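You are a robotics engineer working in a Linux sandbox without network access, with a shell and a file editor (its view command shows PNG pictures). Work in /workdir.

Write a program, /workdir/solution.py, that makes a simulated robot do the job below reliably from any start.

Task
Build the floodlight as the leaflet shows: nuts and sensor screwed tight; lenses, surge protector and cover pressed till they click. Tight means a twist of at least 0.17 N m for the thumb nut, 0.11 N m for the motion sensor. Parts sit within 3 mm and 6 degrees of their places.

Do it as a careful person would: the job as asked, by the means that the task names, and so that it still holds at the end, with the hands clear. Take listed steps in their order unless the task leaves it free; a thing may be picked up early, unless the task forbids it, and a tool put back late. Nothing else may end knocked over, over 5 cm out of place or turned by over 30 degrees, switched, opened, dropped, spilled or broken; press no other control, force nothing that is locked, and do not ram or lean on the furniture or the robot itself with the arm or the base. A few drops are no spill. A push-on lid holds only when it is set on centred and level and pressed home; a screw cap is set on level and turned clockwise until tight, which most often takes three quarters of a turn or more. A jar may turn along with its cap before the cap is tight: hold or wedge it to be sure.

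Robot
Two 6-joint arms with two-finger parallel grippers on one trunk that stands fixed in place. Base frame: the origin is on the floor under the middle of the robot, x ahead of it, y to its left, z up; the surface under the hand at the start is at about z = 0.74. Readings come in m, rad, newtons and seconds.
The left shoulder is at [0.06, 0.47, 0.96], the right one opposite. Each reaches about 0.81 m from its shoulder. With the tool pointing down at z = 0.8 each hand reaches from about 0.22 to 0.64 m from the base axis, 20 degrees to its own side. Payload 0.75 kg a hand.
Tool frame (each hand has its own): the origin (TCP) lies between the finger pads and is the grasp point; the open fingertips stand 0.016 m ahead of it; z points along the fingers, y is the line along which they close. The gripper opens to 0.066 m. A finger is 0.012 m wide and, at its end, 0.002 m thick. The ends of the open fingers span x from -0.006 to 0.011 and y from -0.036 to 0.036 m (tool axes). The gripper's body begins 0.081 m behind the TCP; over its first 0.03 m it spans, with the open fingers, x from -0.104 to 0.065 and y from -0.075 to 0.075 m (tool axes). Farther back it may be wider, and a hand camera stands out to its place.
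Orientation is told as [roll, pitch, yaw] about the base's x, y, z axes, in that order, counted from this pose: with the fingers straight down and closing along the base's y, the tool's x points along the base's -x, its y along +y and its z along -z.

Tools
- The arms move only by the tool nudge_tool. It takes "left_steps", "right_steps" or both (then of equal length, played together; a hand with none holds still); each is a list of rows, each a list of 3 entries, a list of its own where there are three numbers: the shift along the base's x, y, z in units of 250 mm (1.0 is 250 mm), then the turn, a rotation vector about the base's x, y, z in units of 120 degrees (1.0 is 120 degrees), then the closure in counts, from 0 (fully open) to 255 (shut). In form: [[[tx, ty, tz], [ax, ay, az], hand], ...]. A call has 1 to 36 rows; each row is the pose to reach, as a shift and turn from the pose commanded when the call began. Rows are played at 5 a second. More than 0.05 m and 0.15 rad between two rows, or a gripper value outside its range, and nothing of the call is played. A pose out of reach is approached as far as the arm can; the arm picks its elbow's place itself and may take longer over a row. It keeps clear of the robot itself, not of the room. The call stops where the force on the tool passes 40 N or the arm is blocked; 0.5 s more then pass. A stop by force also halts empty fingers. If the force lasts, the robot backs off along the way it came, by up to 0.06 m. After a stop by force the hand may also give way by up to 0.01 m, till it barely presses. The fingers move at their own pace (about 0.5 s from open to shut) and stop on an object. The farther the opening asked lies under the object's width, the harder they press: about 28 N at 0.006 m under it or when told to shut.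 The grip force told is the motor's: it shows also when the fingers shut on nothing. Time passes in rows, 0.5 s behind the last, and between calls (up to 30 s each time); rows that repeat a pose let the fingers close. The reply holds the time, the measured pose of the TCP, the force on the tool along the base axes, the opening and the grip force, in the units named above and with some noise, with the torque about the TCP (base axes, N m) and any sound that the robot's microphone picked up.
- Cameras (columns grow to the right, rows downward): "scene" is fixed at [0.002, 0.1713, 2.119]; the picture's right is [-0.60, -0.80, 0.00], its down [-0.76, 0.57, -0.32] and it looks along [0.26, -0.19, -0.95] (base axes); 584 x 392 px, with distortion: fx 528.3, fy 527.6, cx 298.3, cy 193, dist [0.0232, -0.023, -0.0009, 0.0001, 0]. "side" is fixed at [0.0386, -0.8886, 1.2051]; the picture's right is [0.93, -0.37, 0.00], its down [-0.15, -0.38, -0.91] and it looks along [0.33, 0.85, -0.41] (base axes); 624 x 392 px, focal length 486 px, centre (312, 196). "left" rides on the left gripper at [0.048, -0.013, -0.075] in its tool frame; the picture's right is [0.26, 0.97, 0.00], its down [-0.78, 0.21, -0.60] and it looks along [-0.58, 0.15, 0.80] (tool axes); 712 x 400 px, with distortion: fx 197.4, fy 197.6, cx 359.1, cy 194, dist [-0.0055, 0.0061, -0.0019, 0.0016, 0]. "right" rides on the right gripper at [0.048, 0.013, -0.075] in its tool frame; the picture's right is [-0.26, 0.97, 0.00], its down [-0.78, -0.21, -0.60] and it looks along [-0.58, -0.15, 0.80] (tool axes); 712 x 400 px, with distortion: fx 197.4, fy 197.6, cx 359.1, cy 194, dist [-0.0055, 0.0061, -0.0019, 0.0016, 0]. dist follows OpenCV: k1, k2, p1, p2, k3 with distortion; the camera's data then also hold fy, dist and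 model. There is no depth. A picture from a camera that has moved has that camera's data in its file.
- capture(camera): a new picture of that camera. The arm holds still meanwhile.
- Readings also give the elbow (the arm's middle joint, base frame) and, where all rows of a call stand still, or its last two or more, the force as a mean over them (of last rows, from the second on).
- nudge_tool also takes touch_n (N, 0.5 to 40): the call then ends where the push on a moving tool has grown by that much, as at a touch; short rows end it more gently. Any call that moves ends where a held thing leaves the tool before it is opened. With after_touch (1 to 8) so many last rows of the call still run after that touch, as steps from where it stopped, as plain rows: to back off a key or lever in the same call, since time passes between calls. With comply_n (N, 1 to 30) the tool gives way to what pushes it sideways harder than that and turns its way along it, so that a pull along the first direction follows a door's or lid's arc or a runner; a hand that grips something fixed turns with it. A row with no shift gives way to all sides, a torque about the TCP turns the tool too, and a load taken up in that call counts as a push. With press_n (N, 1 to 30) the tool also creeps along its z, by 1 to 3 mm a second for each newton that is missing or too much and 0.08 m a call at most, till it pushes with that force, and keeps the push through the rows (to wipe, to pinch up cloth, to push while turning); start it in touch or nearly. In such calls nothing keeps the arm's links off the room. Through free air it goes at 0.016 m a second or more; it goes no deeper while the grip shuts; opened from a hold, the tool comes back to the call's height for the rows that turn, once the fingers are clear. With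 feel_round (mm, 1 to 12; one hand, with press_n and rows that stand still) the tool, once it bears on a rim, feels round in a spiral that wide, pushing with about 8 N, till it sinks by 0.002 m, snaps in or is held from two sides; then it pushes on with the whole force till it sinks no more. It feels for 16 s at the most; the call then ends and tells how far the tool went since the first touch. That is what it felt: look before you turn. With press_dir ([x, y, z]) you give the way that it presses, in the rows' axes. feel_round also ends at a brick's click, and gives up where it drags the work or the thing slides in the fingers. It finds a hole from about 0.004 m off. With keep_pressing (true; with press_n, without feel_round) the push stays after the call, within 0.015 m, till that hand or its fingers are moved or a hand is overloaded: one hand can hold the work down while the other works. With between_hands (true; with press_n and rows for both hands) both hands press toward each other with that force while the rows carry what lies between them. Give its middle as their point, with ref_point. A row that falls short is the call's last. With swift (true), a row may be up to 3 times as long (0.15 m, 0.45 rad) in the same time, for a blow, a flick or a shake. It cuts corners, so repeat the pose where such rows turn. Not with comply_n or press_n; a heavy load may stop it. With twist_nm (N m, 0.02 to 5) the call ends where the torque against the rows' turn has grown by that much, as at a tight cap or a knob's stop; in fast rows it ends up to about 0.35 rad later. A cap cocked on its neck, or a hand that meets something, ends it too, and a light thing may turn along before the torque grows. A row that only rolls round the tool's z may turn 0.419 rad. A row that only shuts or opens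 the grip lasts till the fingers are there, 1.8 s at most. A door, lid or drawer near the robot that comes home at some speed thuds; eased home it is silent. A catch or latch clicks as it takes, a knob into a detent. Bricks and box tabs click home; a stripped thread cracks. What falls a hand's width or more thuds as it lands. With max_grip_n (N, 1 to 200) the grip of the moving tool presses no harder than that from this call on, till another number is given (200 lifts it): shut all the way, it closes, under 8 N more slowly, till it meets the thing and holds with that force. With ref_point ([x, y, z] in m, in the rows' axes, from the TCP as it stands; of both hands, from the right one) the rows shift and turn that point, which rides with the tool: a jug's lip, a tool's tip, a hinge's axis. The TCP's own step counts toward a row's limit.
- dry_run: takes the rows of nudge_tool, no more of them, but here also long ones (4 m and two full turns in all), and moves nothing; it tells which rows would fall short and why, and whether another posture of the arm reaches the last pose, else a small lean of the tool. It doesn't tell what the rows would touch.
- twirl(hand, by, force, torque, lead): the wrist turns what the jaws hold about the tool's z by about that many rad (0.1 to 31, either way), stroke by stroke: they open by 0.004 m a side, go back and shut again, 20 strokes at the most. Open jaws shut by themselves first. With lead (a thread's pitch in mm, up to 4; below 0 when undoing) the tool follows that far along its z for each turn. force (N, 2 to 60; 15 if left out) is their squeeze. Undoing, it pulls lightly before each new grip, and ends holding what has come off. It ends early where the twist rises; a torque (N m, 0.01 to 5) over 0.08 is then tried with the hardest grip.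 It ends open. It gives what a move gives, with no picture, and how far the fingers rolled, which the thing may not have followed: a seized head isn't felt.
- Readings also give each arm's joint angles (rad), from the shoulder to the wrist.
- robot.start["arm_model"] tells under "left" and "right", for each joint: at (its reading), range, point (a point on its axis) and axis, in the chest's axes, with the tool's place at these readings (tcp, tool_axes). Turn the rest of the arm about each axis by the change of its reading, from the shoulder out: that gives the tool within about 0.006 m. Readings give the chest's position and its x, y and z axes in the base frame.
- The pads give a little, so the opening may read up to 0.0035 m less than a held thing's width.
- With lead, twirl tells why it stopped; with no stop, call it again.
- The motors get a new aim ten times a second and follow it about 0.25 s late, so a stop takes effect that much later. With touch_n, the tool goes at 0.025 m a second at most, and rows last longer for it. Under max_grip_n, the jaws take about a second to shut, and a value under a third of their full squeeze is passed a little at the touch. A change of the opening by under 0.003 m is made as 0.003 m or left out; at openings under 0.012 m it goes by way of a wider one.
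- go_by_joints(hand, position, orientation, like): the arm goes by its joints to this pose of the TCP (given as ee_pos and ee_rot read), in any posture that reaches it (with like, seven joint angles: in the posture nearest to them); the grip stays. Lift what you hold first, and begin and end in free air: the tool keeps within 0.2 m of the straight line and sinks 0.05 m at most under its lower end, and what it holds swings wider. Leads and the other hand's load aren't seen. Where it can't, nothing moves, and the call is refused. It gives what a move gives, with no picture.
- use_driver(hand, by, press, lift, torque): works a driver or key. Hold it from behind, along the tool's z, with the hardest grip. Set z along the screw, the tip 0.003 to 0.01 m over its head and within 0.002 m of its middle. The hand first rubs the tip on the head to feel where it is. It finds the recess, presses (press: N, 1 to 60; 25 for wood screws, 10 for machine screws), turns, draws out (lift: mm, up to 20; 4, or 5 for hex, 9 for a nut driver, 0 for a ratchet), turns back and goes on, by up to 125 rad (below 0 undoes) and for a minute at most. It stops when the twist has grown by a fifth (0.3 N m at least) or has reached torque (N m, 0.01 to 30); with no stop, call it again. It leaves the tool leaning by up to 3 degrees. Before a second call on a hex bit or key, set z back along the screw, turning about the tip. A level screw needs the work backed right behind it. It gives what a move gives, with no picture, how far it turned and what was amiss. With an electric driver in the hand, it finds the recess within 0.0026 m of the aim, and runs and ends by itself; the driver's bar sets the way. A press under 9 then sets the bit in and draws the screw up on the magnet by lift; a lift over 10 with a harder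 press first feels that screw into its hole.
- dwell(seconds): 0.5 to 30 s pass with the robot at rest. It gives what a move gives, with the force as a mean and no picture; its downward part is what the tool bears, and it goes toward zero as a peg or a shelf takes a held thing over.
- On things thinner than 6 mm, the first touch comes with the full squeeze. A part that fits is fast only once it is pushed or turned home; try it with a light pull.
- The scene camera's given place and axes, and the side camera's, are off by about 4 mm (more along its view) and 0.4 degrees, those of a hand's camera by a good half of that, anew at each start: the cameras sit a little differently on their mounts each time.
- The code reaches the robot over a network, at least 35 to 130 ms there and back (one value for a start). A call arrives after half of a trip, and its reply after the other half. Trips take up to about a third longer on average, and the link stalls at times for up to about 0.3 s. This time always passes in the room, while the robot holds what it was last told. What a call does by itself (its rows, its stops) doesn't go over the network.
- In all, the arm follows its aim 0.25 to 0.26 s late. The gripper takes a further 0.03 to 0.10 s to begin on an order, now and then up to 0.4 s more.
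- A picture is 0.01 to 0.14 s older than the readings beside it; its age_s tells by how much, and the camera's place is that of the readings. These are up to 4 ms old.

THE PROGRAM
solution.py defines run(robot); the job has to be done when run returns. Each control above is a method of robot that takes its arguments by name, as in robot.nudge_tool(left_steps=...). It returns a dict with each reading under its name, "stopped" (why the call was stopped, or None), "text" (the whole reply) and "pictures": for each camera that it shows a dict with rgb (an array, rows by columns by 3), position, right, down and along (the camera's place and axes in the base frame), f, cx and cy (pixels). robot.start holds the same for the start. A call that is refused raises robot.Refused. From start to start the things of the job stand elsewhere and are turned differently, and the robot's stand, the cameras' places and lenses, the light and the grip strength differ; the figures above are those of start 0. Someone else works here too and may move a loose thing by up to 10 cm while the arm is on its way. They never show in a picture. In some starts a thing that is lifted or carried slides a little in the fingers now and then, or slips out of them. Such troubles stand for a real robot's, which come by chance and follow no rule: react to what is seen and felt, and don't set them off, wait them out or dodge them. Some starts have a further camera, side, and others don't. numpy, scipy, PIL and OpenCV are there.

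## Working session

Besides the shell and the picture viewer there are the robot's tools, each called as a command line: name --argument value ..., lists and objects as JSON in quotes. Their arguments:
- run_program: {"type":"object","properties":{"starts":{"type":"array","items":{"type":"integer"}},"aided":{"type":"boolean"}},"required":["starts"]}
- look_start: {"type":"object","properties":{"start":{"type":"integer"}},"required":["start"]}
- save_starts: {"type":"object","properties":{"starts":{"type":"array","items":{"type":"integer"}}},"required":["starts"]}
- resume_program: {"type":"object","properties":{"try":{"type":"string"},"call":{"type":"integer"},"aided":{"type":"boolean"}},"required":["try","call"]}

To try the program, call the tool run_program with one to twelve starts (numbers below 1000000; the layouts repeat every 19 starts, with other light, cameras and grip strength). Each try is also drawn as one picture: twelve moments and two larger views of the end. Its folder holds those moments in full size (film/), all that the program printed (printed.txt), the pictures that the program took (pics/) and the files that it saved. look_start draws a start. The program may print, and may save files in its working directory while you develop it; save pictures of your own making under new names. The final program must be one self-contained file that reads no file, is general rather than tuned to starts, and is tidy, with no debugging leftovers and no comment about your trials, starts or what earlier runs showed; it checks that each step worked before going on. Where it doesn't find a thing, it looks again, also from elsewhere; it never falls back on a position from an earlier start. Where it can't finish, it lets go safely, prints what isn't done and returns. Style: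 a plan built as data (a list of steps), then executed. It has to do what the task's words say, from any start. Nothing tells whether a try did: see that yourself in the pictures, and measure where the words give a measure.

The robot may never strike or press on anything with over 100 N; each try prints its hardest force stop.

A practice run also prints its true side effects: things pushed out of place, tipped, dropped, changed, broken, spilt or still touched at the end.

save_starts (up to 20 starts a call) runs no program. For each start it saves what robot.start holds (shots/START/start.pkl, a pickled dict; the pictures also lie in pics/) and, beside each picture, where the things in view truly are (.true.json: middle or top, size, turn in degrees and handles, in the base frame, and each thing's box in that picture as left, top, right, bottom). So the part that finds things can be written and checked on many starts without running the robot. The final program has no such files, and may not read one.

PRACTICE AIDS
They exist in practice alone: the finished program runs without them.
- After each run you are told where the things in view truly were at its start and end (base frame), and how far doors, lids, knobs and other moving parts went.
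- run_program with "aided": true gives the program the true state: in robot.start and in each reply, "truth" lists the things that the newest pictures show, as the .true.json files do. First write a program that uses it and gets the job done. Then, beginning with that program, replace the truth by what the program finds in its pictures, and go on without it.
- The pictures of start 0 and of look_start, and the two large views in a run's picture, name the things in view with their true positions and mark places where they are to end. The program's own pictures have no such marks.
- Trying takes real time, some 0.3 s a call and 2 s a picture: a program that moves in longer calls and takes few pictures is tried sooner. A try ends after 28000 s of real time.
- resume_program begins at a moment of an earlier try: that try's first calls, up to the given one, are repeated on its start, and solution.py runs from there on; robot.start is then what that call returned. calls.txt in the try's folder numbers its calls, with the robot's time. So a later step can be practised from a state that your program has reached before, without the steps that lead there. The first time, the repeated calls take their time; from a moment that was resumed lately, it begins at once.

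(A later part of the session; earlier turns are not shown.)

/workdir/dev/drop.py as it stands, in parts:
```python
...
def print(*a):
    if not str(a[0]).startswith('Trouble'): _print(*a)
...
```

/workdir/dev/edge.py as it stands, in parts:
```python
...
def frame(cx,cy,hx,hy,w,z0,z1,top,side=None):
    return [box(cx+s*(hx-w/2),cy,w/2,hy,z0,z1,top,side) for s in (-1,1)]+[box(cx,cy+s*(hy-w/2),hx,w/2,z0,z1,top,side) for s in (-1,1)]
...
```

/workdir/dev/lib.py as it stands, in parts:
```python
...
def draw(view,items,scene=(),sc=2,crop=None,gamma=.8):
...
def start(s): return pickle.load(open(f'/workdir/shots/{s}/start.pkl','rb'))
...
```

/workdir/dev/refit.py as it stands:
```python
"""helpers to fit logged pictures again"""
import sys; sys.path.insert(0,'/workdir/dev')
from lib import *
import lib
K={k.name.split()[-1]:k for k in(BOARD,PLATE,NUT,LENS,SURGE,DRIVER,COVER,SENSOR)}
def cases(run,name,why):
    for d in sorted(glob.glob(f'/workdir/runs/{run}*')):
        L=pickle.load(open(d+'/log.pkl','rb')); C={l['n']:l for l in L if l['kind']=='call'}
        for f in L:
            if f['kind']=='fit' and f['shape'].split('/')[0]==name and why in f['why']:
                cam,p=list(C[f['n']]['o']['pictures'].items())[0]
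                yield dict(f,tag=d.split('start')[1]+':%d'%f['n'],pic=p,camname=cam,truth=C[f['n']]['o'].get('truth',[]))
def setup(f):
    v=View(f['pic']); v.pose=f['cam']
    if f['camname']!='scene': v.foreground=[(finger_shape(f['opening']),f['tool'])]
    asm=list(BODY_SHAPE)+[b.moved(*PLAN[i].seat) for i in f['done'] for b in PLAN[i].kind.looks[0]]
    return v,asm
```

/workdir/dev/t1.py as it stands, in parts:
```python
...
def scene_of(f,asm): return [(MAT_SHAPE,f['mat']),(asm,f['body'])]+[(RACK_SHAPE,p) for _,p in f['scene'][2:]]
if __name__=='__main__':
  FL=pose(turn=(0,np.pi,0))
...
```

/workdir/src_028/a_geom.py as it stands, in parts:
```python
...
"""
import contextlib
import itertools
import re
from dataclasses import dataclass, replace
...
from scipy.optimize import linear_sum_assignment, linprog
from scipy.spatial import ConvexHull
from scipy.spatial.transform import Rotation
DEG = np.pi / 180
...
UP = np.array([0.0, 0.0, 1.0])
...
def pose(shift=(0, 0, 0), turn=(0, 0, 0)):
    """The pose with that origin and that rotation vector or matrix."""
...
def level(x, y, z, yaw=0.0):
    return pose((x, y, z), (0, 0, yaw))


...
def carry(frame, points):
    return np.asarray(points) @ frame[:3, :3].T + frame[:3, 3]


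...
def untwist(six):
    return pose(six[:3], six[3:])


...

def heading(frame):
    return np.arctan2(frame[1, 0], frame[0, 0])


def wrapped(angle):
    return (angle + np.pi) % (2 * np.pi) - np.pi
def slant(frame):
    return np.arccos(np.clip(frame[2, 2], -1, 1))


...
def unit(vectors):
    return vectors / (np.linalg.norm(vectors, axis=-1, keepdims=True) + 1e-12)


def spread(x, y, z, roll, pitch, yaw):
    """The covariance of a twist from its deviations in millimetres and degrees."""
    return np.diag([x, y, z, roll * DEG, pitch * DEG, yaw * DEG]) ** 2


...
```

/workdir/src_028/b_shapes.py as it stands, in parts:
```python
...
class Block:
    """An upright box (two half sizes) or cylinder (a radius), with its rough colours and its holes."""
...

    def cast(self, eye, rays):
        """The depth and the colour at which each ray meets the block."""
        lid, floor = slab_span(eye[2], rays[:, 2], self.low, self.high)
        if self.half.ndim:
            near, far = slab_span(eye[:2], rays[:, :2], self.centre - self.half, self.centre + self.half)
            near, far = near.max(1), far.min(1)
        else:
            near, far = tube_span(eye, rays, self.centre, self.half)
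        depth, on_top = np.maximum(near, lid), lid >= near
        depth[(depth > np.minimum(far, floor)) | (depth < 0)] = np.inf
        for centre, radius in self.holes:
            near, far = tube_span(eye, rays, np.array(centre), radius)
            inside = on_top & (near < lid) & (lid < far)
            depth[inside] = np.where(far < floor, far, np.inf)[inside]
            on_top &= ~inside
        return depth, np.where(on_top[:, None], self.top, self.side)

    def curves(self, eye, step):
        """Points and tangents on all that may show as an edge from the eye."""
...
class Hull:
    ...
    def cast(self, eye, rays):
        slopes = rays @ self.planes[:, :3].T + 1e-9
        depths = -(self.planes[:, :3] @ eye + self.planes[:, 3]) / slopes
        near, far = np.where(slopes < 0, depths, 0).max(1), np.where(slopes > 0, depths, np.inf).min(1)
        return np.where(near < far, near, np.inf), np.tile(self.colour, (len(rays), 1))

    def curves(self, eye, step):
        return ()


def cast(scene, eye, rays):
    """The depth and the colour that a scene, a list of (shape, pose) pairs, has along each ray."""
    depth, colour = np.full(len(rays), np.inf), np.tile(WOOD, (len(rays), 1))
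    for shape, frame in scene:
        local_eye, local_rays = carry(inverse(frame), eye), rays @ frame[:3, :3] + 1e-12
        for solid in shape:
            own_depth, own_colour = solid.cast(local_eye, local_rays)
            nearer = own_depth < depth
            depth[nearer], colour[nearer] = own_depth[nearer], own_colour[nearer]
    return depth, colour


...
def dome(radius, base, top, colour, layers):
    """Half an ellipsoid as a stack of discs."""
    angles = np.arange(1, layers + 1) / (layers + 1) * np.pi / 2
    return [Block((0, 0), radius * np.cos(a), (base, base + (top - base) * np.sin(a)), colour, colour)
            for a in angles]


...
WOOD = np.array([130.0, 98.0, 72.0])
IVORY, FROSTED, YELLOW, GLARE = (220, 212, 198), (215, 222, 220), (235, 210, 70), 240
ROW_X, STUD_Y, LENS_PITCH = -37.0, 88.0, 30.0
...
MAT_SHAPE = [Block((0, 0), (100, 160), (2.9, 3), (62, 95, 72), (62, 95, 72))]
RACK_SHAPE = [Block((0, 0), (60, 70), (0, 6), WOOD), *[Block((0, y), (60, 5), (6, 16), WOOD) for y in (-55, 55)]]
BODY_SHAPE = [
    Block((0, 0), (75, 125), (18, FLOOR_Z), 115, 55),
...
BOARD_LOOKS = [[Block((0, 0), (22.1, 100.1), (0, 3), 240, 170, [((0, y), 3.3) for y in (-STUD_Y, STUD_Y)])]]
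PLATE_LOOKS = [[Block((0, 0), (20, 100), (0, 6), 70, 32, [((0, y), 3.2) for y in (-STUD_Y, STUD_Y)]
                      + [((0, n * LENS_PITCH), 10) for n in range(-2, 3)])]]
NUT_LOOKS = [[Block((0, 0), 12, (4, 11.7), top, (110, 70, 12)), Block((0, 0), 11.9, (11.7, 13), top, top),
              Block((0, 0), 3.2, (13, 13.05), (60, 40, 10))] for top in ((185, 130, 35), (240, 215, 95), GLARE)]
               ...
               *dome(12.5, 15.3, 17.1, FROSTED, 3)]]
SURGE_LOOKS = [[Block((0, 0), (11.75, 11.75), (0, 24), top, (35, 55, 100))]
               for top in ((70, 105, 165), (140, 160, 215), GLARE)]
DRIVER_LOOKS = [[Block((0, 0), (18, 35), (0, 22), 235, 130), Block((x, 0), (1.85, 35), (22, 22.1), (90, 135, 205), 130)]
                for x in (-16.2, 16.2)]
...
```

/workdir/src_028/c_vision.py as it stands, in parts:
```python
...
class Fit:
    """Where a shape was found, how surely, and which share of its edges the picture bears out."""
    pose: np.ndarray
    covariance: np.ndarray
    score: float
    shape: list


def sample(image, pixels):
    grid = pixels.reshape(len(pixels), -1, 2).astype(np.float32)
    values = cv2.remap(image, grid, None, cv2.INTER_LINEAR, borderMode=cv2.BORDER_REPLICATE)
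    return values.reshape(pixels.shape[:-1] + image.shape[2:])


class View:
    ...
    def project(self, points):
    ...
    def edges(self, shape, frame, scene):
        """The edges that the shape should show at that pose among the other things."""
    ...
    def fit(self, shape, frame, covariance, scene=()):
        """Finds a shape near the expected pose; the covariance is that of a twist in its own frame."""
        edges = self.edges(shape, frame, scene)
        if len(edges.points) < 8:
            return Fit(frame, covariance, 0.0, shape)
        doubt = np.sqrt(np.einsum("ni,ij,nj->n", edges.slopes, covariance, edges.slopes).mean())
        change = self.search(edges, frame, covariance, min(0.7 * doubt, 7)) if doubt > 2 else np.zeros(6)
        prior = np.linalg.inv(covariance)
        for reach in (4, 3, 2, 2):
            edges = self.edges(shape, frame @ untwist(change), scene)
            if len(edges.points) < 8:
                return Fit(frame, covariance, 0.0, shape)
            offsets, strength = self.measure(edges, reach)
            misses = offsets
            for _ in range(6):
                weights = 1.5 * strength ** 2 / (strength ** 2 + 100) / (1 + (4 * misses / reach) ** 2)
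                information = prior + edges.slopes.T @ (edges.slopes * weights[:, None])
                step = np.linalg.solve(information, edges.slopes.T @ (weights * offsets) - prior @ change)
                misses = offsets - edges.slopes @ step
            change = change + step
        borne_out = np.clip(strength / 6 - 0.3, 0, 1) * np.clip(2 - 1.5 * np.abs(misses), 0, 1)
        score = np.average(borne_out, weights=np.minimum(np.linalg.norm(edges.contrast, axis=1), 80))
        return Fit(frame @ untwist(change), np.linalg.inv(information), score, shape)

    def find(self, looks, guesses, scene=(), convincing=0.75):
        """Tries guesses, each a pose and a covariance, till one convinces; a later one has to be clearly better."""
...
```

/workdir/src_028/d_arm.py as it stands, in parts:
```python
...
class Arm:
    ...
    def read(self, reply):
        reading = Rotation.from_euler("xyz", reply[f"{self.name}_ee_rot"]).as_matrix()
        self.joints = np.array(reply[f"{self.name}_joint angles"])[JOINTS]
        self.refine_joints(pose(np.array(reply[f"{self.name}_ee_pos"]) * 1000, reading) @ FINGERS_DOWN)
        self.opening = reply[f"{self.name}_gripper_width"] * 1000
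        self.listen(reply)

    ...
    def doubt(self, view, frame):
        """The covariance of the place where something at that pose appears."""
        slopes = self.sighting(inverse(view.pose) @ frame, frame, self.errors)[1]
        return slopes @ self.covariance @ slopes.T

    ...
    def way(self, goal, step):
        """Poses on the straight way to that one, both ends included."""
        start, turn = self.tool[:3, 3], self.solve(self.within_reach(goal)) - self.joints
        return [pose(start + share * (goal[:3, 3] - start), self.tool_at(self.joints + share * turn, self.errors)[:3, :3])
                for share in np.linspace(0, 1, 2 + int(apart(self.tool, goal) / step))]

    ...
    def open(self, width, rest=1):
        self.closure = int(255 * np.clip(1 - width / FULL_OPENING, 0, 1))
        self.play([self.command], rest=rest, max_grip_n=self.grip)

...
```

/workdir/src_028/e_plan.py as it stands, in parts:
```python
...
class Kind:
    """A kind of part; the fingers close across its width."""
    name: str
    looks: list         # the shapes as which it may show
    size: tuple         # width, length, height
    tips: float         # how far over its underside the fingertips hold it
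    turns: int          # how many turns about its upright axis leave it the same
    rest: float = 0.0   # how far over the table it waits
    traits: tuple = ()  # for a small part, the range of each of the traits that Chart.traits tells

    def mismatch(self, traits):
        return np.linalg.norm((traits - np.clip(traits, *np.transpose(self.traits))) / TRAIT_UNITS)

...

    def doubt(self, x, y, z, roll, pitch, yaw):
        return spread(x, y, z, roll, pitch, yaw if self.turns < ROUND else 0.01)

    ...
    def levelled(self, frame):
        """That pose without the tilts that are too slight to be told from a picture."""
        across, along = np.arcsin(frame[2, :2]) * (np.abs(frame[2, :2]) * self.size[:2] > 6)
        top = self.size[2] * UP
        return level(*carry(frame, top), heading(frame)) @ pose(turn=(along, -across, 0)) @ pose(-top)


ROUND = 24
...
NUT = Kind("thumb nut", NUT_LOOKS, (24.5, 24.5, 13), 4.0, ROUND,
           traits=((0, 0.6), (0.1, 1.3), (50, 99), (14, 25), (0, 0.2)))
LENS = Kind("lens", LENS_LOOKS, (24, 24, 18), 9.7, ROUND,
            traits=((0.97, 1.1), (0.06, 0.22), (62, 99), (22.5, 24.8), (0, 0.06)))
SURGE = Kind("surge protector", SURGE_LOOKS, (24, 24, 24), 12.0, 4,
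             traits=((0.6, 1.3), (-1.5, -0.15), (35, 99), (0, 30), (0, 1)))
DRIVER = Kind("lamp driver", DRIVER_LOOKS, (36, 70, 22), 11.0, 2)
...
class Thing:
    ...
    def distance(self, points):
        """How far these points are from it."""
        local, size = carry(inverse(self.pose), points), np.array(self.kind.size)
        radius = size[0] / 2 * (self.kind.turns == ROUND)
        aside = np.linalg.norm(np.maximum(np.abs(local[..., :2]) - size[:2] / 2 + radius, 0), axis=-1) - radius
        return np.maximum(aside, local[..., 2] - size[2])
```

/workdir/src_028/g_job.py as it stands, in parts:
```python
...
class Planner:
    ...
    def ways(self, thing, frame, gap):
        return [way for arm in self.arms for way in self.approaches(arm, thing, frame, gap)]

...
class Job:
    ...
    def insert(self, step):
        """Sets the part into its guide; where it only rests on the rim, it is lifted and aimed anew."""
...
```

View /workdir/v/a.png

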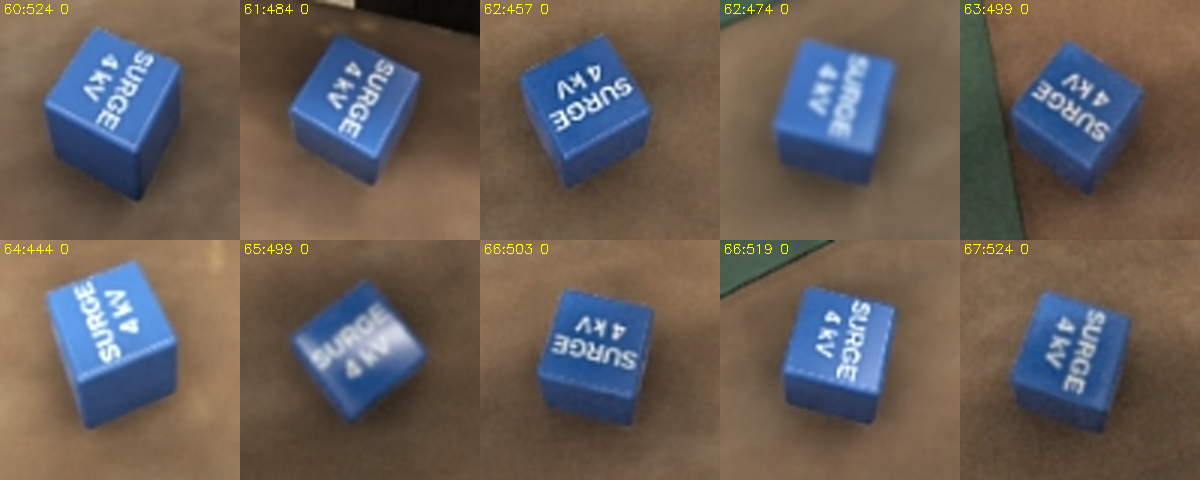

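```bash
cd /workdir && python3 - <<'E'
import re
p='src/b_shapes.py'; s=open(p).read()
s=s.replace('''    def cast(self, eye, rays):
        """The depth and the colour at which each ray meets the block."""''','''    def cast(self, eye, rays, up):
        """The depth and the colour at which each ray meets the block, which is lit from above."""''')
s=s.replace('''        return depth, np.where(on_top[:, None], self.top, self.side)
''','''        light = on_top * np.sign(eye[2] - self.low) * up[2]
        if abs(up[2]) < 0.9:
            outward = (eye[:2] + np.minimum(depth, 1e6)[:, None] * rays[:, :2] - self.centre) / self.half
            light += ~on_top * ((np.trunc(1.001 * outward) if self.half.ndim else outward) @ up[:2])
        return depth, self.side + np.clip(light, 0, 1)[:, None] * (self.top - self.side)
''')
s=s.replace('''    def cast(self, eye, rays):
        slopes''','''    def cast(self, eye, rays, up):
        slopes''')
s=s.replace("solid.cast(local_eye, local_rays)","solid.cast(local_eye, local_rays, frame[2, :3])")
a=s.index('NUT_LOOKS ='); b=s.index('SURGE_LOOKS =')
s=s[:a]+'''NUT_LOOKS = [[Block((0, 0), 12, (4, 11.7), top, BRASS), Block((0, 0), 11.9, (11.7, 13), top, top),
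              Block((0, 0), 7, (0, 4), top, BRASS), Block((0, 0), 3.2, (-0.05, 13.05), (60, 40, 10))]
             for top in ((185, 130, 35), (240, 215, 95), GLARE)]
LENS_LOOKS = [[Block((0, 0), 8.5, (0, 6.4), FROSTED, 150), Block((0, 0), 9.8, (5.9, 6.4), 150, 150),
               Block((0, 0), 12, (6.4, 15.3), FROSTED, 195), *dome(12.5, 15.3, 17.1, FROSTED, 3)]]
'''+s[b:]
s=s.replace("IVORY, FROSTED, YELLOW, GLARE = (220, 212, 198), (215, 222, 220), (235, 210, 70), 240","IVORY, FROSTED, YELLOW, BRASS, GLARE = (220, 212, 198), (215, 222, 220), (235, 210, 70), (110, 70, 12), 240")
open(p,'w').write(s)
p='src/c_vision.py'; s=open(p).read()
s=s.replace('''    score: float
    shape: list
''','''    score: float
    shape: list
    edges: float = 0.0      # how much of them there is to be seen
''')
s=s.replace('''        score = np.average(borne_out, weights=np.minimum(np.linalg.norm(edges.contrast, axis=1), 80))
        return Fit(frame @ untwist(change), np.linalg.inv(information), score, shape)''','''        score, amount = np.average(borne_out, 0, np.minimum(np.linalg.norm(edges.contrast, axis=1) / 80, 1), True)
        return Fit(frame @ untwist(change), np.linalg.inv(information), score, shape, amount)''')
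open(p,'w').write(s)
E
cat > dev/t2.py <<'E'
"""all orientation hypotheses on logged visits -> v/hyp_PART.pkl"""
from refit import *
import time
def scene_of(f,asm): return [(MAT_SHAPE,f['mat']),(asm,f['body'])]+[(RACK_SHAPE,p) for _,p in f['scene'][2:]]
def load():
    V=[dict(f,tag=r[1:]+'/'+f['tag']) for r in ('028','029') for f in pickle.load(open(f'/workdir/v/visits{r}.pkl','rb')) if f['true']]
    out=[];seen=set();n={}
    for f in V:
        key=(f['tag'].split(':')[0],f['name'],f['true']['tilt'],tuple((f['frame'][:2,3]/30).round()))
        if key in seen or f['name'] in('board','plate'): continue
        seen.add(key); c=(f['name'],f['true']['tilt']); n[c]=n.get(c,0)+1
        if n[c]<=(14 if f['name']=='lens' else 6): out.append(f)
    return out
if __name__=='__main__':
    V=load(); k=int(sys.argv[1]); out={}
    for f in V[k::2]:
        if len(sys.argv)>2 and f['name'] not in sys.argv[2:]: continue
        v,asm=setup(f); kind=K[f['name']]; sc=scene_of(f,asm); t=time.time(); h=kind.size[2]/2
        mid=level(*f['frame'][:3,3]+(0,0,h),heading(f['frame'])); R=[]
        rnd=kind.turns==ROUND
        looks=kind.looks[:1] if kind is not DRIVER else kind.looks
        if kind is SURGE: looks=[looks[0]+[Block((x,0),(2.2,8),(24,24.1),(170,190,220)) for x in(-3.6,3.6)]]
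        for tilt in (0,45,90,135,180):
            for az in (range(0,360,45 if rnd else 90) if tilt%180 else (0,)):
                for spin in ((0,) if rnd else (0,90)):
                    g=mid@level(0,0,0,az*DEG)@pose(turn=(tilt*DEG,0,0))@level(0,0,-h,spin*DEG)
                    fit=v.find(looks,[(g,kind.doubt(7,7,7,13,13,15))],sc); R.append(((tilt,az,spin),fit.pose,fit.score,fit.edges))
        out[f['tag']]=(f['name'],f['true']['tilt'],f['true']['at'],R,time.time()-t)
    pickle.dump(out,open(f'/workdir/v/hyp{k}.pkl','wb'))
E
cat > dev/t3.py <<'E'
from refit import *
H={}; [H.update(pickle.load(open(f'/workdir/v/hyp{k}.pkl','rb'))) for k in (0,1)]
print(len(H),np.mean([h[-1] for h in H.values()]))
for c in (.3,.4,.5,.6,.7,None):
    bad=[]
    for tag,(name,tilt,at,R,_) in sorted(H.items(),key=lambda x:x[1][:2]):
        b=max(R,key=lambda r:(r[2]-c)*r[3] if c else r[2]); h=K[name].size[2]/2
        if abs(slant(b[1])/DEG-tilt)>20 or np.linalg.norm(carry(b[1],(0,0,h))-at)>9: bad.append(f"{tag} {name} {tilt}->{slant(b[1])/DEG:.0f} {b[2]:.2f} d{np.linalg.norm(carry(b[1],(0,0,h))-at):.0f}")
    print(c,len(bad),bad if c==.5 else '')
E
cd dev && export OMP_NUM_THREADS=1 && time (python3 t2.py 0 & python3 t2.py 1; wait) && python3 t3.py
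```

```text
96 5.396870280305545
0.3 25 
0.4 25 
0.5 28 ['28/24:1024 driver 0->179 0.97 d2', '28/9:1194 driver 79->100 0.95 d2', '28/10:417 lens 0->29 0.87 d1', '28/10:462 lens 0->28 0.86 d4', '28/10:749 lens 0->35 0.93 d7', '28/10:791 lens 0->54 0.98 d9', '28/11:750 lens 0->33 0.91 d10', '28/11:1077 lens 0->57 0.96 d8', '28/10:433 lens 0->33 0.95 d6', '28/10:678 lens 0->29 0.88 d5', '28/10:767 lens 0->24 0.85 d6', '28/11:1060 lens 0->55 0.95 d8', '28/11:1186 lens 0->54 0.98 d9', '29/65:389 lens 2->95 0.62 d1', '29/70:551 lens 90->49 0.78 d6', '28/10:481 lens 135->48 1.00 d2', '28/19:603 lens 141->39 0.88 d5', '28/19:505 lens 145->35 0.98 d1', '28/11:811 lens 180->42 0.92 d3', '28/11:898 lens 180->1 0.97 d4', '28/11:856 lens 180->1 0.96 d3', '28/11:1232 lens 180->43 0.93 d3', '28/11:1311 lens 180->34 0.92 d3', '28/7:422 nut 90->0 0.00 d32', '28/7:286 nut 180->1 0.88 d3', '28/11:1442 protector 0->90 0.97 d3', '28/10:855 protector 14->165 0.96 d1', '28/3:950 protector 90->180 1.00 d2']
0.6 35 
0.7 39 
None 46 
real	4m22.271s
user	8m33.126s
sys	0m1.266s
```

```bash
cd /workdir && python3 - <<'E'
import pickle,numpy as np
s=pickle.load(open('shots/0/start.pkl','rb')); print(np.round(np.degrees(s['arm_model']['left']['range'])).tolist(), np.round(s['arm_model']['left']['point'],3).tolist())
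E
cat > dev/t4.py <<'E'
"""mean picture of the surge protector's top"""
from refit import *
from t2 import scene_of
ims=[]
for f in cases('029','protector','pick'):
    v,asm=setup(f); g=np.stack(np.meshgrid(np.arange(-13,13.1,.25),np.arange(-13,13.1,.25),[24.],indexing='ij'),-1)[:,:,0]
    im=sample(v.rgb,v.project(carry(f['pose'],g)))[...,0]
    im=max((np.rot90(im,k) for k in range(4)),key=lambda m:m[60:74,12:93].mean()-m[30:44,12:24].mean()-m[30:44,82:93].mean()); ims.append(im)
m=np.mean(ims,0); print(len(ims)); print(m[::4,30:75].mean(1).round()); print(m[60:74,::4].mean(0).round()); print(m[30:44,::4].mean(0).round())
E
cd dev; python3 t4.py
```

```text
[[-175.0, 175.0], [-104.0, 70.0], [0.0, 0.0], [2.0, 178.0], [-175.0, 175.0], [-105.0, 126.0], [-175.0, 175.0]] [[0.06, 0.47, -0.048], [0.06, 0.47, 0.0], [0.06, 0.47, 0.0], [0.184, 0.285, 0.209], [0.296, 0.119, 0.201], [0.352, 0.036, 0.196], [0.35, 0.038, 0.092]]
15
[ 90.  80.  62.  58.  56.  55.  54.  58. 105. 130. 124. 112.  71.  55.  95. 136. 137. 128. 114.  57.  54.  56.  59.  64.  70.  68.  76.]
[ 65.  67.  72.  88. 126. 139. 162. 105. 142. 111. 138. 120. 141. 141. 147. 144. 132. 114.  83. 149. 115. 140. 137. 130.  75.  71.  76.]
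[ 71.  73.  72.  61.  55.  53.  53.  63. 118. 136. 130.  81. 129. 141. 133.  59.  86. 159. 129. 100.  59.  55.  57.  62.  69.  75.  81.]
```

```bash
cd /workdir && python3 - <<'E'
def edit(p,*pairs):
    s=open(p).read()
    for a,b in pairs:
        assert s.count(a)==1,(p,a,s.count(a)); s=s.replace(a,b)
    open(p,'w').write(s)
open('dev/ed.py','w').write('''def edit(p,*pairs):
    import glob
    p=glob.glob('/workdir/src/'+p+'*')[0] if '/' not in p else p
    s=open(p).read()
    for pair in pairs:
        if len(pair)==3:
            a,z,b=pair; assert s.count(a)==1,(p,a,s.count(a)); i=s.index(a); j=s.index(z,i); s=s[:i]+b+s[j:]
        else:
            a,b=pair; assert s.count(a)==1,(p,a,s.count(a)); s=s.replace(a,b)
    open(p,'w').write(s)
''')
import sys; sys.path.insert(0,'dev')
from ed import edit
edit('a',('''def heading(frame):
    return np.arctan2(frame[1, 0], frame[0, 0])
''','''def heading(frame):
    """The turn about the upright axis, whichever side is up."""
    sense = np.where(frame[..., 2, 2] < 0, -1, 1)
    return np.arctan2(frame[..., 1, 0] - sense * frame[..., 0, 1], frame[..., 0, 0] + sense * frame[..., 1, 1])
'''),("np.clip(frame[2, 2], -1, 1)","np.clip(frame[..., 2, 2], -1, 1)"),
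("import contextlib\n","import contextlib\nimport functools\n"),
("from scipy.spatial import ConvexHull","from scipy.sparse.csgraph import shortest_path\nfrom scipy.spatial import ConvexHull"))
edit('b',('SURGE_LOOKS =','DRIVER_LOOKS =','''SURGE_LABELS = ([Block((x, 0), (2, 6.3), (24, 24.1), (190, 205, 235)) for x in (-3.2, 3.2)],
                [Block((0, y), (6.3, 2), (24, 24.1), (190, 205, 235)) for y in (-3.2, 3.2)])
SURGE_LOOKS = [[Block((0, 0), (11.75, 11.75), (0, 24), top, (35, 55, 100)), *label]
               for top in ((70, 105, 165), (140, 160, 215), GLARE) for label in SURGE_LABELS]
'''),
('PLATE_LOOKS =','NUT_LOOKS =','''PLATE_HOLES = [((0, y), 3.2) for y in (-STUD_Y, STUD_Y)] + [((0, n * LENS_PITCH), 10) for n in range(-2, 3)]
PLATE_LOOKS = [[Block((0, 0), (20, 100), (0, 6), top, 32, PLATE_HOLES)] for top in (70, 105)]
'''),
('LENS_LOOKS =','SURGE_LABELS =','''LENS_LOOKS = [[Block((0, 0), 12, (6.4, 15.3), FROSTED, 195), *dome(12.5, 15.3, 17.1, FROSTED, 3),
               Block((0, 0), 9.8, (5.9, 6.4), 150, 150), Block((0, 0), 8.5, (0, 6.4), FROSTED, 150)]]
'''),
('RACK_SHAPE =','BODY_SHAPE =','''RACK_SHAPE = [Block((0, 0), (60, 70), (0, 6), WOOD), Block((0, 0), (82, 10), (0, 5), 200),
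              *[Block((0, y), (60, 5), (6, 16), WOOD) for y in (-55, 55)]]
'''))
edit('e',('    looks: list         # the shapes as which it may show\n','    looks: list         # the shapes as which it may show, each with its bulk first\n'),
('    def doubt(self, x','    def doubt(self, x','''    @functools.cached_property
    def skin(self):
        """Points on its edges."""
        return np.vstack([points for solid in self.looks[0] for points, _ in solid.curves(np.full(3, 1e3), 5)])

    def span(self, frame):
        """The heights of its lowest and its highest point."""
        heights = carry(frame, self.skin)[:, 2]
        return heights.min(), heights.max()

    def middle(self, frame):
        return carry(frame, self.size[2] / 2 * UP)

    def tipped(self, frame, tilt, way):
        """Its pose in the same place when it is tipped from upright about a level axis that points that way."""
        turn = level(0, 0, 0, heading(frame)) @ pose(turn=tilt * np.array([np.cos(way), np.sin(way), 0]))
        x, y, _ = self.middle(frame) - self.middle(turn)
        return level(x, y, self.span(frame)[0] - self.span(turn)[0]) @ turn

    def stances(self, frame, tilts, ways):
        """Its poses in the same place when it is tipped by these degrees in so many ways."""
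        return [self.tipped(frame, tilt * DEG, 2 * np.pi * n / ways)
                for tilt in tilts for n in range(ways if tilt % 180 else 1)]

    def twins(self, frame):
        """All poses in which it is the same as in that one."""
        return frame @ np.array([level(0, 0, 0, 2 * np.pi * n / self.turns) for n in range(self.turns)])

'''),
('        across, along = np.arcsin','\n\nROUND = ','''        up = unit(frame[2, :3] * (np.abs(frame[2, :3]) > np.minimum(6 / np.array(self.size), 0.3)))
        top = self.middle(frame) + frame[:3, :3] @ up * (np.abs(up) @ self.size) / 2
        axis = np.cross(frame[:3, :3] @ up, UP)
        return pose(top, unit(axis) * np.arcsin(np.linalg.norm(axis))) @ pose(-top) @ frame
'''),
("        return np.maximum(aside, local[..., 2] - size[2])","        return np.max([aside, local[..., 2] - size[2], -local[..., 2] - self.kind.rest], 0)"))
E
cat > dev/t5.py <<'E'
"""all stance hypotheses on logged visits -> v/hypK.pkl"""
from t2 import *
V=load(); k=int(sys.argv[1]); out={}
if len(sys.argv)>2: out={t:h for t,h in pickle.load(open(f'/workdir/v/hyp{k}.pkl','rb')).items()}
for f in V[k::2]:
    if len(sys.argv)>2 and f['name'] not in sys.argv[2:]: continue
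    v,asm=setup(f); kind=K[f['name']]; sc=scene_of(f,asm); t=time.time(); frame=f['frame']; turn=20 if kind.traits else 6
    askew=kind.doubt(10,10,6,7,7,turn)
    fit=v.find(kind.looks,[(frame,kind.doubt(9,9,1+kind.size[1]/70,.3,.3,turn)),(frame,askew),(frame,2*askew)],sc)
    R=[(-1,fit.pose,fit.score,fit.edges)]
    base=level(*kind.middle(fit.pose)[:2],frame[2,3],heading(fit.pose)) if fit.score>.5 else frame
    for tilts,d in (((0,90,180),2),((45,135),14)):
        for g in kind.stances(base,tilts,8 if kind.turns==ROUND else 4):
            T=np.kron(np.eye(2),g[:3,:3]); o=v.find(kind.looks,[(g,T.T@spread(6,6,3,d,d,15)@T)],sc); R.append((round(slant(g)/DEG),o.pose,o.score,o.edges))
    out[f['tag']]=(f['name'],f['true']['tilt'],f['true']['at'],R,time.time()-t)
pickle.dump(out,open(f'/workdir/v/hyp{k}.pkl','wb'))
E
cat > dev/t3.py <<'E'
from refit import *
H={}; [H.update(pickle.load(open(f'/workdir/v/hyp{k}.pkl','rb'))) for k in (0,1)]
print(len(H),np.mean([h[-1] for h in H.values()]))
show=float(sys.argv[1]) if len(sys.argv)>1 else .5
for c in (.3,.4,.5,.6,.7):
    bad=[]; ev=lambda r:(r[2]-c)*r[3]
    for tag,(name,tilt,at,R,_) in sorted(H.items(),key=lambda x:x[1][:2]):
        b=max((r for r in R if r[0]%90==0),key=ev); h=K[name].size[2]/2
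        if b[2]<.8: b=max(R[1:],key=ev)
        wrong=abs(slant(b[1])/DEG-tilt)>20 or np.linalg.norm(carry(b[1],(0,0,h))-at)>9; bad+=[tag]*int(wrong)
        if c==show and (wrong or name in sys.argv[2:]): print('X' if wrong else ' ',f"{tag} {name} {tilt}->{slant(b[1])/DEG:.0f} d{np.linalg.norm(carry(b[1],(0,0,h))-at):.0f} first {R[0][2]:.2f} |",*[f"{t}:{max((r for r in R if r[0]==t),key=ev)[2]:.2f}/{max(ev(r) for r in R if r[0]==t):.0f}" for t in (0,90,180,45,135)])
    print(c,len(bad))
E
cd dev && export OMP_NUM_THREADS=1 && time (python3 t5.py 0 & python3 t5.py 1; wait) && python3 t3.py .5 lens
```

```text
96 6.983532128234704
0.3 12
0.4 11
X 28/11:1820 cover 154->179 d18 first 0.47 | 0:0.37/-17 90:0.46/-4 180:0.80/30 45:0.67/27 135:0.94/58
X 28/24:1024 driver 0->179 d2 first 0.83 | 0:0.84/34 90:0.53/3 180:0.97/42 45:0.77/27 135:0.89/37
X 28/9:1194 driver 79->100 d1 first 0.50 | 0:0.39/-10 90:0.69/19 180:0.56/5 45:0.53/3 135:0.85/40
  28/10:417 lens 0->1 d1 first 0.92 | 0:0.92/10 90:0.62/5 180:0.58/4 45:0.87/10 135:0.64/6
  28/10:462 lens 0->0 d0 first 0.84 | 0:0.84/8 90:0.56/2 180:0.53/2 45:0.77/8 135:0.65/6
  28/10:749 lens 0->0 d1 first 0.83 | 0:0.83/8 90:0.60/4 180:0.53/1 45:0.74/6 135:0.64/5
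  28/10:791 lens 0->1 d2 first 0.92 | 0:0.92/10 90:0.57/3 180:0.55/2 45:0.82/9 135:0.64/6
  28/11:750 lens 0->0 d2 first 0.93 | 0:0.89/10 90:0.69/8 180:0.61/5 45:0.89/10 135:0.59/3
  28/11:1031 lens 0->0 d0 first 0.97 | 0:0.97/14 90:0.66/6 180:0.62/6 45:0.85/10 135:0.62/4
  28/11:1077 lens 0->1 d1 first 0.90 | 0:0.91/11 90:0.59/4 180:0.58/4 45:0.85/9 135:0.66/6
  28/11:1166 lens 0->0 d1 first 0.92 | 0:0.93/14 90:0.66/6 180:0.56/3 45:0.88/11 135:0.61/5
  28/10:433 lens 0->1 d1 first 0.89 | 0:0.89/10 90:0.60/4 180:0.56/3 45:0.80/9 135:0.63/5
X 28/10:678 lens 0->46 d3 first 0.76 | 0:0.77/7 90:0.53/1 180:0.52/1 45:0.78/7 135:0.66/6
  28/10:767 lens 0->0 d1 first 0.84 | 0:0.84/8 90:0.54/2 180:0.54/2 45:0.77/7 135:0.63/5
  28/11:1013 lens 0->0 d1 first 0.94 | 0:0.93/13 90:0.63/6 180:0.60/5 45:0.88/8 135:0.52/1
  28/11:1060 lens 0->0 d0 first 0.92 | 0:0.92/11 90:0.60/4 180:0.60/5 45:0.82/9 135:0.63/6
  28/11:1186 lens 0->1 d1 first 0.87 | 0:0.92/11 90:0.57/3 180:0.57/4 45:0.89/10 135:0.66/6
  29/65:389 lens 2->1 d2 first 0.95 | 0:0.96/15 90:0.61/4 180:0.56/3 45:0.76/7 135:0.51/0
  28/3:562 lens 76->89 d1 first 0.74 | 0:0.74/6 90:0.81/11 180:0.40/-4 45:0.92/9 135:0.50/-0
  28/24:491 lens 90->90 d5 first 0.64 | 0:0.66/4 90:0.78/11 180:0.40/-5 45:0.74/6 135:0.63/6
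  29/70:479 lens 90->90 d4 first 0.58 | 0:0.57/2 90:0.79/14 180:0.24/-12 45:0.82/12 135:0.49/-0
  28/24:527 lens 90->89 d4 first 0.71 | 0:0.72/6 90:0.81/12 180:0.52/1 45:0.71/6 135:0.52/1
  29/70:456 lens 90->90 d2 first 0.42 | 0:0.59/2 90:0.75/10 180:0.21/-11 45:0.60/3 135:0.44/-2
  29/70:551 lens 90->89 d4 first 0.54 | 0:0.44/-1 90:0.80/15 180:0.27/-10 45:0.80/11 135:0.49/-0
X 28/10:481 lens 135->0 d3 first 0.85 | 0:0.86/8 90:0.63/5 180:0.49/-0 45:0.98/12 135:0.71/7
X 28/19:603 lens 141->89 d4 first 0.95 | 0:0.71/5 90:0.77/9 180:0.47/-2 45:0.79/6 135:0.53/1
X 28/19:505 lens 145->0 d28 first 0.93 | 0:0.95/9 90:0.69/4 180:0.65/4 45:0.80/4 135:0.49/-0
  28/10:504 lens 180->180 d1 first 0.78 | 0:0.79/7 90:0.57/3 180:0.82/15 45:0.75/6 135:0.45/-2
  28/10:587 lens 180->179 d1 first 0.80 | 0:0.90/9 90:0.61/4 180:0.88/17 45:0.98/13 135:0.57/3
  28/11:811 lens 180->179 d2 first 0.90 | 0:0.90/10 90:0.68/7 180:0.80/13 45:0.79/8 135:0.65/6
  28/11:898 lens 180->179 d2 first 0.96 | 0:0.97/14 90:0.64/7 180:0.93/20 45:0.96/12 135:0.67/6
  28/11:1215 lens 180->180 d1 first 0.91 | 0:0.93/11 90:0.62/6 180:0.87/17 45:0.85/9 135:0.68/8
  28/11:1274 lens 180->180 d1 first 0.91 | 0:0.93/10 90:0.59/4 180:0.94/20 45:0.79/8 135:0.53/2
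  28/11:1387 lens 180->180 d1 first 0.87 | 0:0.85/9 90:0.67/8 180:0.86/17 45:0.87/9 135:0.64/6
  28/19:487 lens 180->180 d2 first 0.67 | 0:0.55/1 90:0.54/2 180:0.64/7 45:0.67/5 135:0.47/-1
  28/10:543 lens 180->180 d2 first 0.80 | 0:0.80/7 90:0.60/4 180:0.86/16 45:0.87/10 135:0.62/5
  28/11:767 lens 180->180 d1 first 0.86 | 0:0.87/9 90:0.68/7 180:0.94/20 45:0.67/5 135:0.56/3
  28/11:856 lens 180->179 d1 first 0.96 | 0:0.96/12 90:0.68/7 180:0.89/18 45:0.89/10 135:0.62/5
  28/11:1120 lens 180->180 d1 first 0.88 | 0:0.88/10 90:0.66/8 180:0.87/18 45:0.85/10 135:0.67/7
  28/11:1232 lens 180->180 d1 first 0.91 | 0:0.91/10 90:0.62/6 180:0.81/14 45:0.89/10 135:0.66/6
  28/11:1311 lens 180->180 d1 first 0.93 | 0:0.91/10 90:0.63/7 180:0.87/17 45:0.85/11 135:0.62/5
X 28/7:422 nut 90->90 d17 first 0.27 | 0:0.18/-12 90:0.45/-2 180:0.30/-11 45:0.26/-11 135:0.20/-13
X 28/9:587 nut 90->87 d10 first 0.33 | 0:0.24/-9 90:0.49/-1 180:0.25/-15 45:0.50/0 135:0.42/-5
X 28/11:1442 protector 0->178 d5 first 0.88 | 0:0.91/28 90:0.98/31 180:0.99/31 45:0.91/28 135:0.79/17
X 28/3:950 protector 90->180 d2 first 0.81 | 0:0.81/21 90:1.00/30 180:1.00/30 45:0.81/21 135:1.00/30
X 28/3:986 protector 90->179 d2 first 0.72 | 0:0.73/13 90:0.98/21 180:0.99/22 45:1.00/26 135:1.00/25
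0.5 12
0.6 14
0.7 18
real	5m51.625s
user	11m4.010s
sys	0m2.122s
```

```bash
cd /workdir/dev && cat > t6.py <<'E'
from t2 import *
H={}; [H.update(pickle.load(open(f'/workdir/v/hyp{k}.pkl','rb'))) for k in (0,1)]
V={f['tag']:f for f in load()}; ims=[]
for a in sys.argv[1:]:
    tag,t=a.split('@'); f=V[tag]; v,asm=setup(f); kind=K[f['name']]; sc=scene_of(f,asm)
    r=max((r for r in H[tag][3] if r[0]==int(t)),key=lambda r:(r[2]-.5)*r[3]); fit=v.find(kind.looks,[(r[1],spread(.3,.3,.3,.3,.3,.3))],sc)
    c=70 if kind.traits else 160; print(a,(kind.middle(r[1])-f['true']['at']).round(1),f['true']['at'].round(),f['frame'][:3,3].round(),kind.looks.index(fit.shape))
    ims.append(cv2.resize(draw(v,[(fit.shape,fit.pose)],sc,sc=320/c,crop=(*v.project(f['true']['at']),c,c),gamma=1.2),(320,320)))
ims+=[0*ims[0]]*(-len(ims)%4); cv2.imwrite('/workdir/v/a.png',np.vstack([np.hstack(ims[i:i+4]) for i in range(0,len(ims),4)]))
E
python3 t6.py 28/24:1024@0 28/11:1442@0 28/7:422@90 28/9:587@90 28/24:491@90 29/70:479@90 28/24:527@90 29/70:551@90
```

```text
28/24:1024@0 [ 0.8 -1.2 -0.5] [275.  39. 751.] [276.  36. 740.] 0
28/11:1442@0 [ 0.6 -1.7 -2.3] [306.  -4. 752.] [306.  -4. 740.] 2
28/7:422@90 [-3.9 -2.4 16.3] [383. 120. 775.] [393.  93. 782.] 2
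28/9:587@90 [ 0.3 -1.5 -2. ] [389. 252. 753.] [386. 256. 740.] 0
28/24:491@90 [ 4.7 -1.6 -0.9] [ 397. -179.  752.] [ 400. -180.  740.] 0
29/70:479@90 [-0.7 -0.2 -3.5] [ 418. -242.  752.] [ 416. -240.  740.] 0
28/24:527@90 [ 4.1 -0.4 -1.3] [ 332. -142.  752.] [ 334. -144.  740.] 0
29/70:551@90 [-0.1 -0.5 -3.8] [ 418. -206.  752.] [ 418. -206.  740.] 0
```

View /workdir/v/a.png

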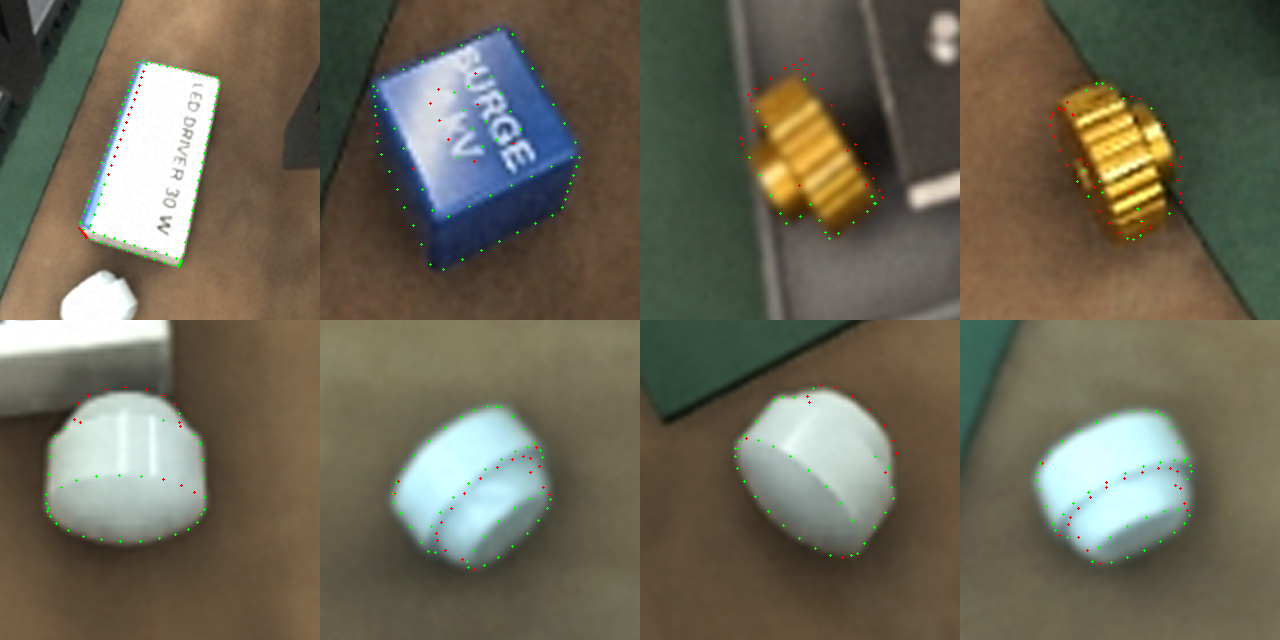

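```bash
cd /workdir/dev && cat > t7.py <<'E'
from t2 import *
H={}; [H.update(pickle.load(open(f'/workdir/v/hyp{k}.pkl','rb'))) for k in (0,1)]
V=[f for f in load() if f['name']=='lens' and f['true']['tilt'] in (0,90,180)]
V=[f for t in (0,90,180) for f in [f for f in V if f['true']['tilt']==t][:7]]
S=[(f,*setup(f),max((r for r in H[f['tag']][3] if r[0]==f['true']['tilt']),key=lambda r:(r[2]-.5)*r[3])[1]) for f in V]
def mk(z1,z2,z3,R,r,ring,side): return [Block((0,0),R,(z1,z2),FROSTED,side),*([Block((0,0),R*.8,(z2,z3),FROSTED,side)] if z3>z2 else []),*([Block((0,0),ring,(z1-.5,z1),150,150)] if ring else []),Block((0,0),r,(0,z1),FROSTED,150)]
def mk2(z1,z2,z3,R,r,ring,side): return [Block((0,0),R,(z1,z2),FROSTED,side),*dome(12.5,z2,z3,FROSTED,3),*([Block((0,0),ring,(z1-.5,z1),150,150)] if ring else []),Block((0,0),r,(0,z1),FROSTED,150)]
for m,g in [(mk2,(6.4,15.3,17.1,12,8.5,9.8,195)),(mk2,(6,16.5,18,12,8.5,9.8,195)),(mk,(6,16,16,12,8.5,9.8,195)),(mk,(6,17,17,12,8.5,9.8,195)),(mk,(6,18,18,12,8.5,9.8,195)),(mk,(6.5,17,17,11.8,8.3,9.8,195)),(mk,(7,17,17,11.8,8.3,9.8,180)),(mk,(6.4,16,16,11.8,8.3,9.8,180)),(mk,(6.4,15.3,15.3,11.8,8.3,9.8,180))]:
    sh=m(*g); O={}
    for f,v,asm,p in S:
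        fit=v.fit(sh,p,spread(2,2,2,2,2,2) if f['true']['tilt']==90 else spread(2,2,2,.3,.3,.3),scene_of(f,asm)); e=LENS.middle(fit.pose)-f['true']['at']
        O.setdefault(f['true']['tilt'],[]).append([fit.score,e@fit.pose[:3,2],e@unit(f['true']['at']-v.pose[:3,3]),np.linalg.norm(e)])
    print(m.__name__,g,*[f"| {t}: {np.mean(o,0)}" for t,o in O.items()])
    if g[0]==6.4 and m is mk2: print(np.array(O[90]))
E
python3 t7.py; python3 - <<'E'
import pickle
for f in pickle.load(open('/workdir/v/visits028.pkl','rb')):
    if f['tag'] in('24:491','10:504','10:417','9:587','11:685'): print({k:v for k,v in f['true'].items() if k in('name','centre','size','foot_top_z','tilt','yaw')})
E
```

```text
mk2 (6.4, 15.3, 17.1, 12, 8.5, 9.8, 195) | 0: [ 0.86 -0.03 -0.09  0.88] | 90: [ 0.78 -1.19  2.88  4.23] | 180: [ 0.87 -0.61 -0.74  1.4 ]
[[ 0.79 -1.79  1.7   5.19]
 [ 0.81 -3.74  2.09  4.45]
 [ 0.73  0.18  2.51  2.61]
 [ 0.78 -0.43  3.85  4.37]
 [ 0.81 -0.19  4.25  4.56]]
mk2 (6, 16.5, 18, 12, 8.5, 9.8, 195) | 0: [ 0.85 -0.9   0.71  1.28] | 90: [ 0.59 -1.65  2.81  4.25] | 180: [ 0.84 -0.22 -0.35  1.21]
mk (6, 16, 16, 12, 8.5, 9.8, 195) | 0: [ 0.86 -0.6   0.45  1.08] | 90: [ 0.72 -1.34  3.18  4.43] | 180: [ 0.86 -0.21 -0.34  1.21]
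mk (6, 17, 17, 12, 8.5, 9.8, 195) | 0: [ 0.81 -1.17  0.93  1.5 ] | 90: [ 0.58 -1.74  2.52  4.08] | 180: [ 0.81 -0.25 -0.39  1.22]
mk (6, 18, 18, 12, 8.5, 9.8, 195) | 0: [ 0.7  -1.71  1.39  2.  ] | 90: [ 0.55 -2.16  2.12  3.91] | 180: [ 0.75 -0.31 -0.45  1.25]
mk (6.5, 17, 17, 11.8, 8.3, 9.8, 195) | 0: [ 0.86  0.07 -0.38  1.22] | 90: [ 0.61 -1.62  2.49  4.29] | 180: [ 0.86 -1.33 -1.51  1.91]
mk (7, 17, 17, 11.8, 8.3, 9.8, 180) | 0: [ 0.87  0.09 -0.41  1.22] | 90: [ 0.64 -1.66  2.76  4.55] | 180: [ 0.87 -1.4  -1.52  1.93]
mk (6.4, 16, 16, 11.8, 8.3, 9.8, 180) | 0: [ 0.86  0.75 -0.99  1.32] | 90: [ 0.75 -1.21  2.81  4.36] | 180: [ 0.88 -1.44 -1.65  2.03]
mk (6.4, 15.3, 15.3, 11.8, 8.3, 9.8, 180) | 0: [ 0.87  1.3  -1.51  1.68] | 90: [ 0.83 -1.05  1.79  3.37] | 180: [ 0.88 -1.61 -1.85  2.21]
{'name': 'frosted lens', 'centre': [0.504, -0.294, 0.749], 'size': [0.024, 0.024, 0.018], 'yaw': 20.0, 'tilt': 0, 'foot_top_z': [0.74, 0.758]}
{'name': 'frosted lens', 'centre': [0.295, -0.235, 0.749], 'size': [0.024, 0.024, 0.018], 'yaw': 100.0, 'tilt': 180, 'foot_top_z': [0.74, 0.758]}
{'name': 'thumb nut', 'centre': [0.386, 0.174, 0.788], 'size': [0.025, 0.025, 0.013], 'yaw': -76.0, 'tilt': 180, 'foot_top_z': [0.782, 0.795]}
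{'name': 'frosted lens', 'centre': [0.403, -0.183, 0.752], 'size': [0.024, 0.024, 0.018], 'yaw': 0.0, 'tilt': 90, 'foot_top_z': [0.735, 0.769]}
{'name': 'thumb nut', 'centre': [0.374, 0.257, 0.753], 'size': [0.025, 0.025, 0.013], 'yaw': -5.0, 'tilt': 90, 'foot_top_z': [0.737, 0.768]}
```

```bash
cd /workdir/dev && cat > t7.py <<'E'
from t2 import *
H={}; [H.update(pickle.load(open(f'/workdir/v/hyp{k}.pkl','rb'))) for k in (0,1)]
V=[f for f in load() if f['name']=='nut']
def old(top,side): return [Block((0, 0), 12, (4, 11.7), top, side), Block((0, 0), 11.9, (11.7, 13), top, top),Block((0, 0), 7, (0, 4), top, side), Block((0, 0), 3.2, (-0.05, 13.05), (60, 40, 10))]
def new(top,side,z1=4,z2=12.5,R=12): return [Block((0, 0), R, (z1, z2), top, side),Block((0, 0), 7, (0, z1), top, side), Block((0, 0), 3.2, (-0.05, z2+.05), (60, 40, 10))]
tops=((185, 130, 35), (240, 215, 95), GLARE)
for name,looks in [('old',[old(t,BRASS) for t in tops])]+[(str(g),[new(t,BRASS,*g) for t in tops]) for g in((4,12.5,12),(4,13,12),(5,13,12),(4.5,12.5,12))]:
    O={}
    for f in V:
        v,asm=setup(f); t=f['true']['tilt']; sc=scene_of(f,asm); at=f['true']['at']
        if t==90: fit=max((v.find(looks,[(g,spread(1.5,1.5,1.5,2,15,2))],sc) for g in NUT.stances(level(*at-(0,0,12.2)),(90,),8)),key=lambda f:(f.score-.45)*f.edges)
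        else: fit=v.find(looks,[(max((r for r in H[f['tag']][3] if abs(r[0]-t)<25),key=lambda r:(r[2]-.5)*r[3])[1],spread(2,2,2,.3,.3,.3))],sc)
        e=NUT.middle(fit.pose)-at; O.setdefault(round(t/45)*45,[]).append([fit.score,e[2],np.linalg.norm(e)])
    print(name,*[f"| {t}: {np.mean(o,0)}" for t,o in sorted(O.items())])
E
python3 t7.py
```

```text
old | 0: [ 0.99 -1.45  1.98] | 45: [ 0.95 -2.08  2.68] | 90: [ 0.68 -0.58  1.75] | 180: [0.82 0.67 1.47]
(4, 12.5, 12) | 0: [ 0.99 -0.86  1.47] | 45: [ 0.93 -1.88  2.53] | 90: [ 0.8  -0.12  1.13] | 180: [0.9  0.41 1.48]
(4, 13, 12) | 0: [ 0.98 -1.38  1.83] | 45: [ 0.93 -2.69  3.21] | 90: [ 0.81 -0.62  1.12] | 180: [0.92 0.42 1.49]
(5, 13, 12) | 0: [ 0.99 -1.02  1.5 ] | 45: [ 0.9  -1.19  2.25] | 90: [ 0.77 -0.39  1.09] | 180: [0.89 1.13 1.68]
(4.5, 12.5, 12) | 0: [ 0.99 -0.72  1.36] | 45: [ 0.9  -1.14  2.12] | 90: [ 0.8  -0.    1.06] | 180: [0.9  0.79 1.55]
```

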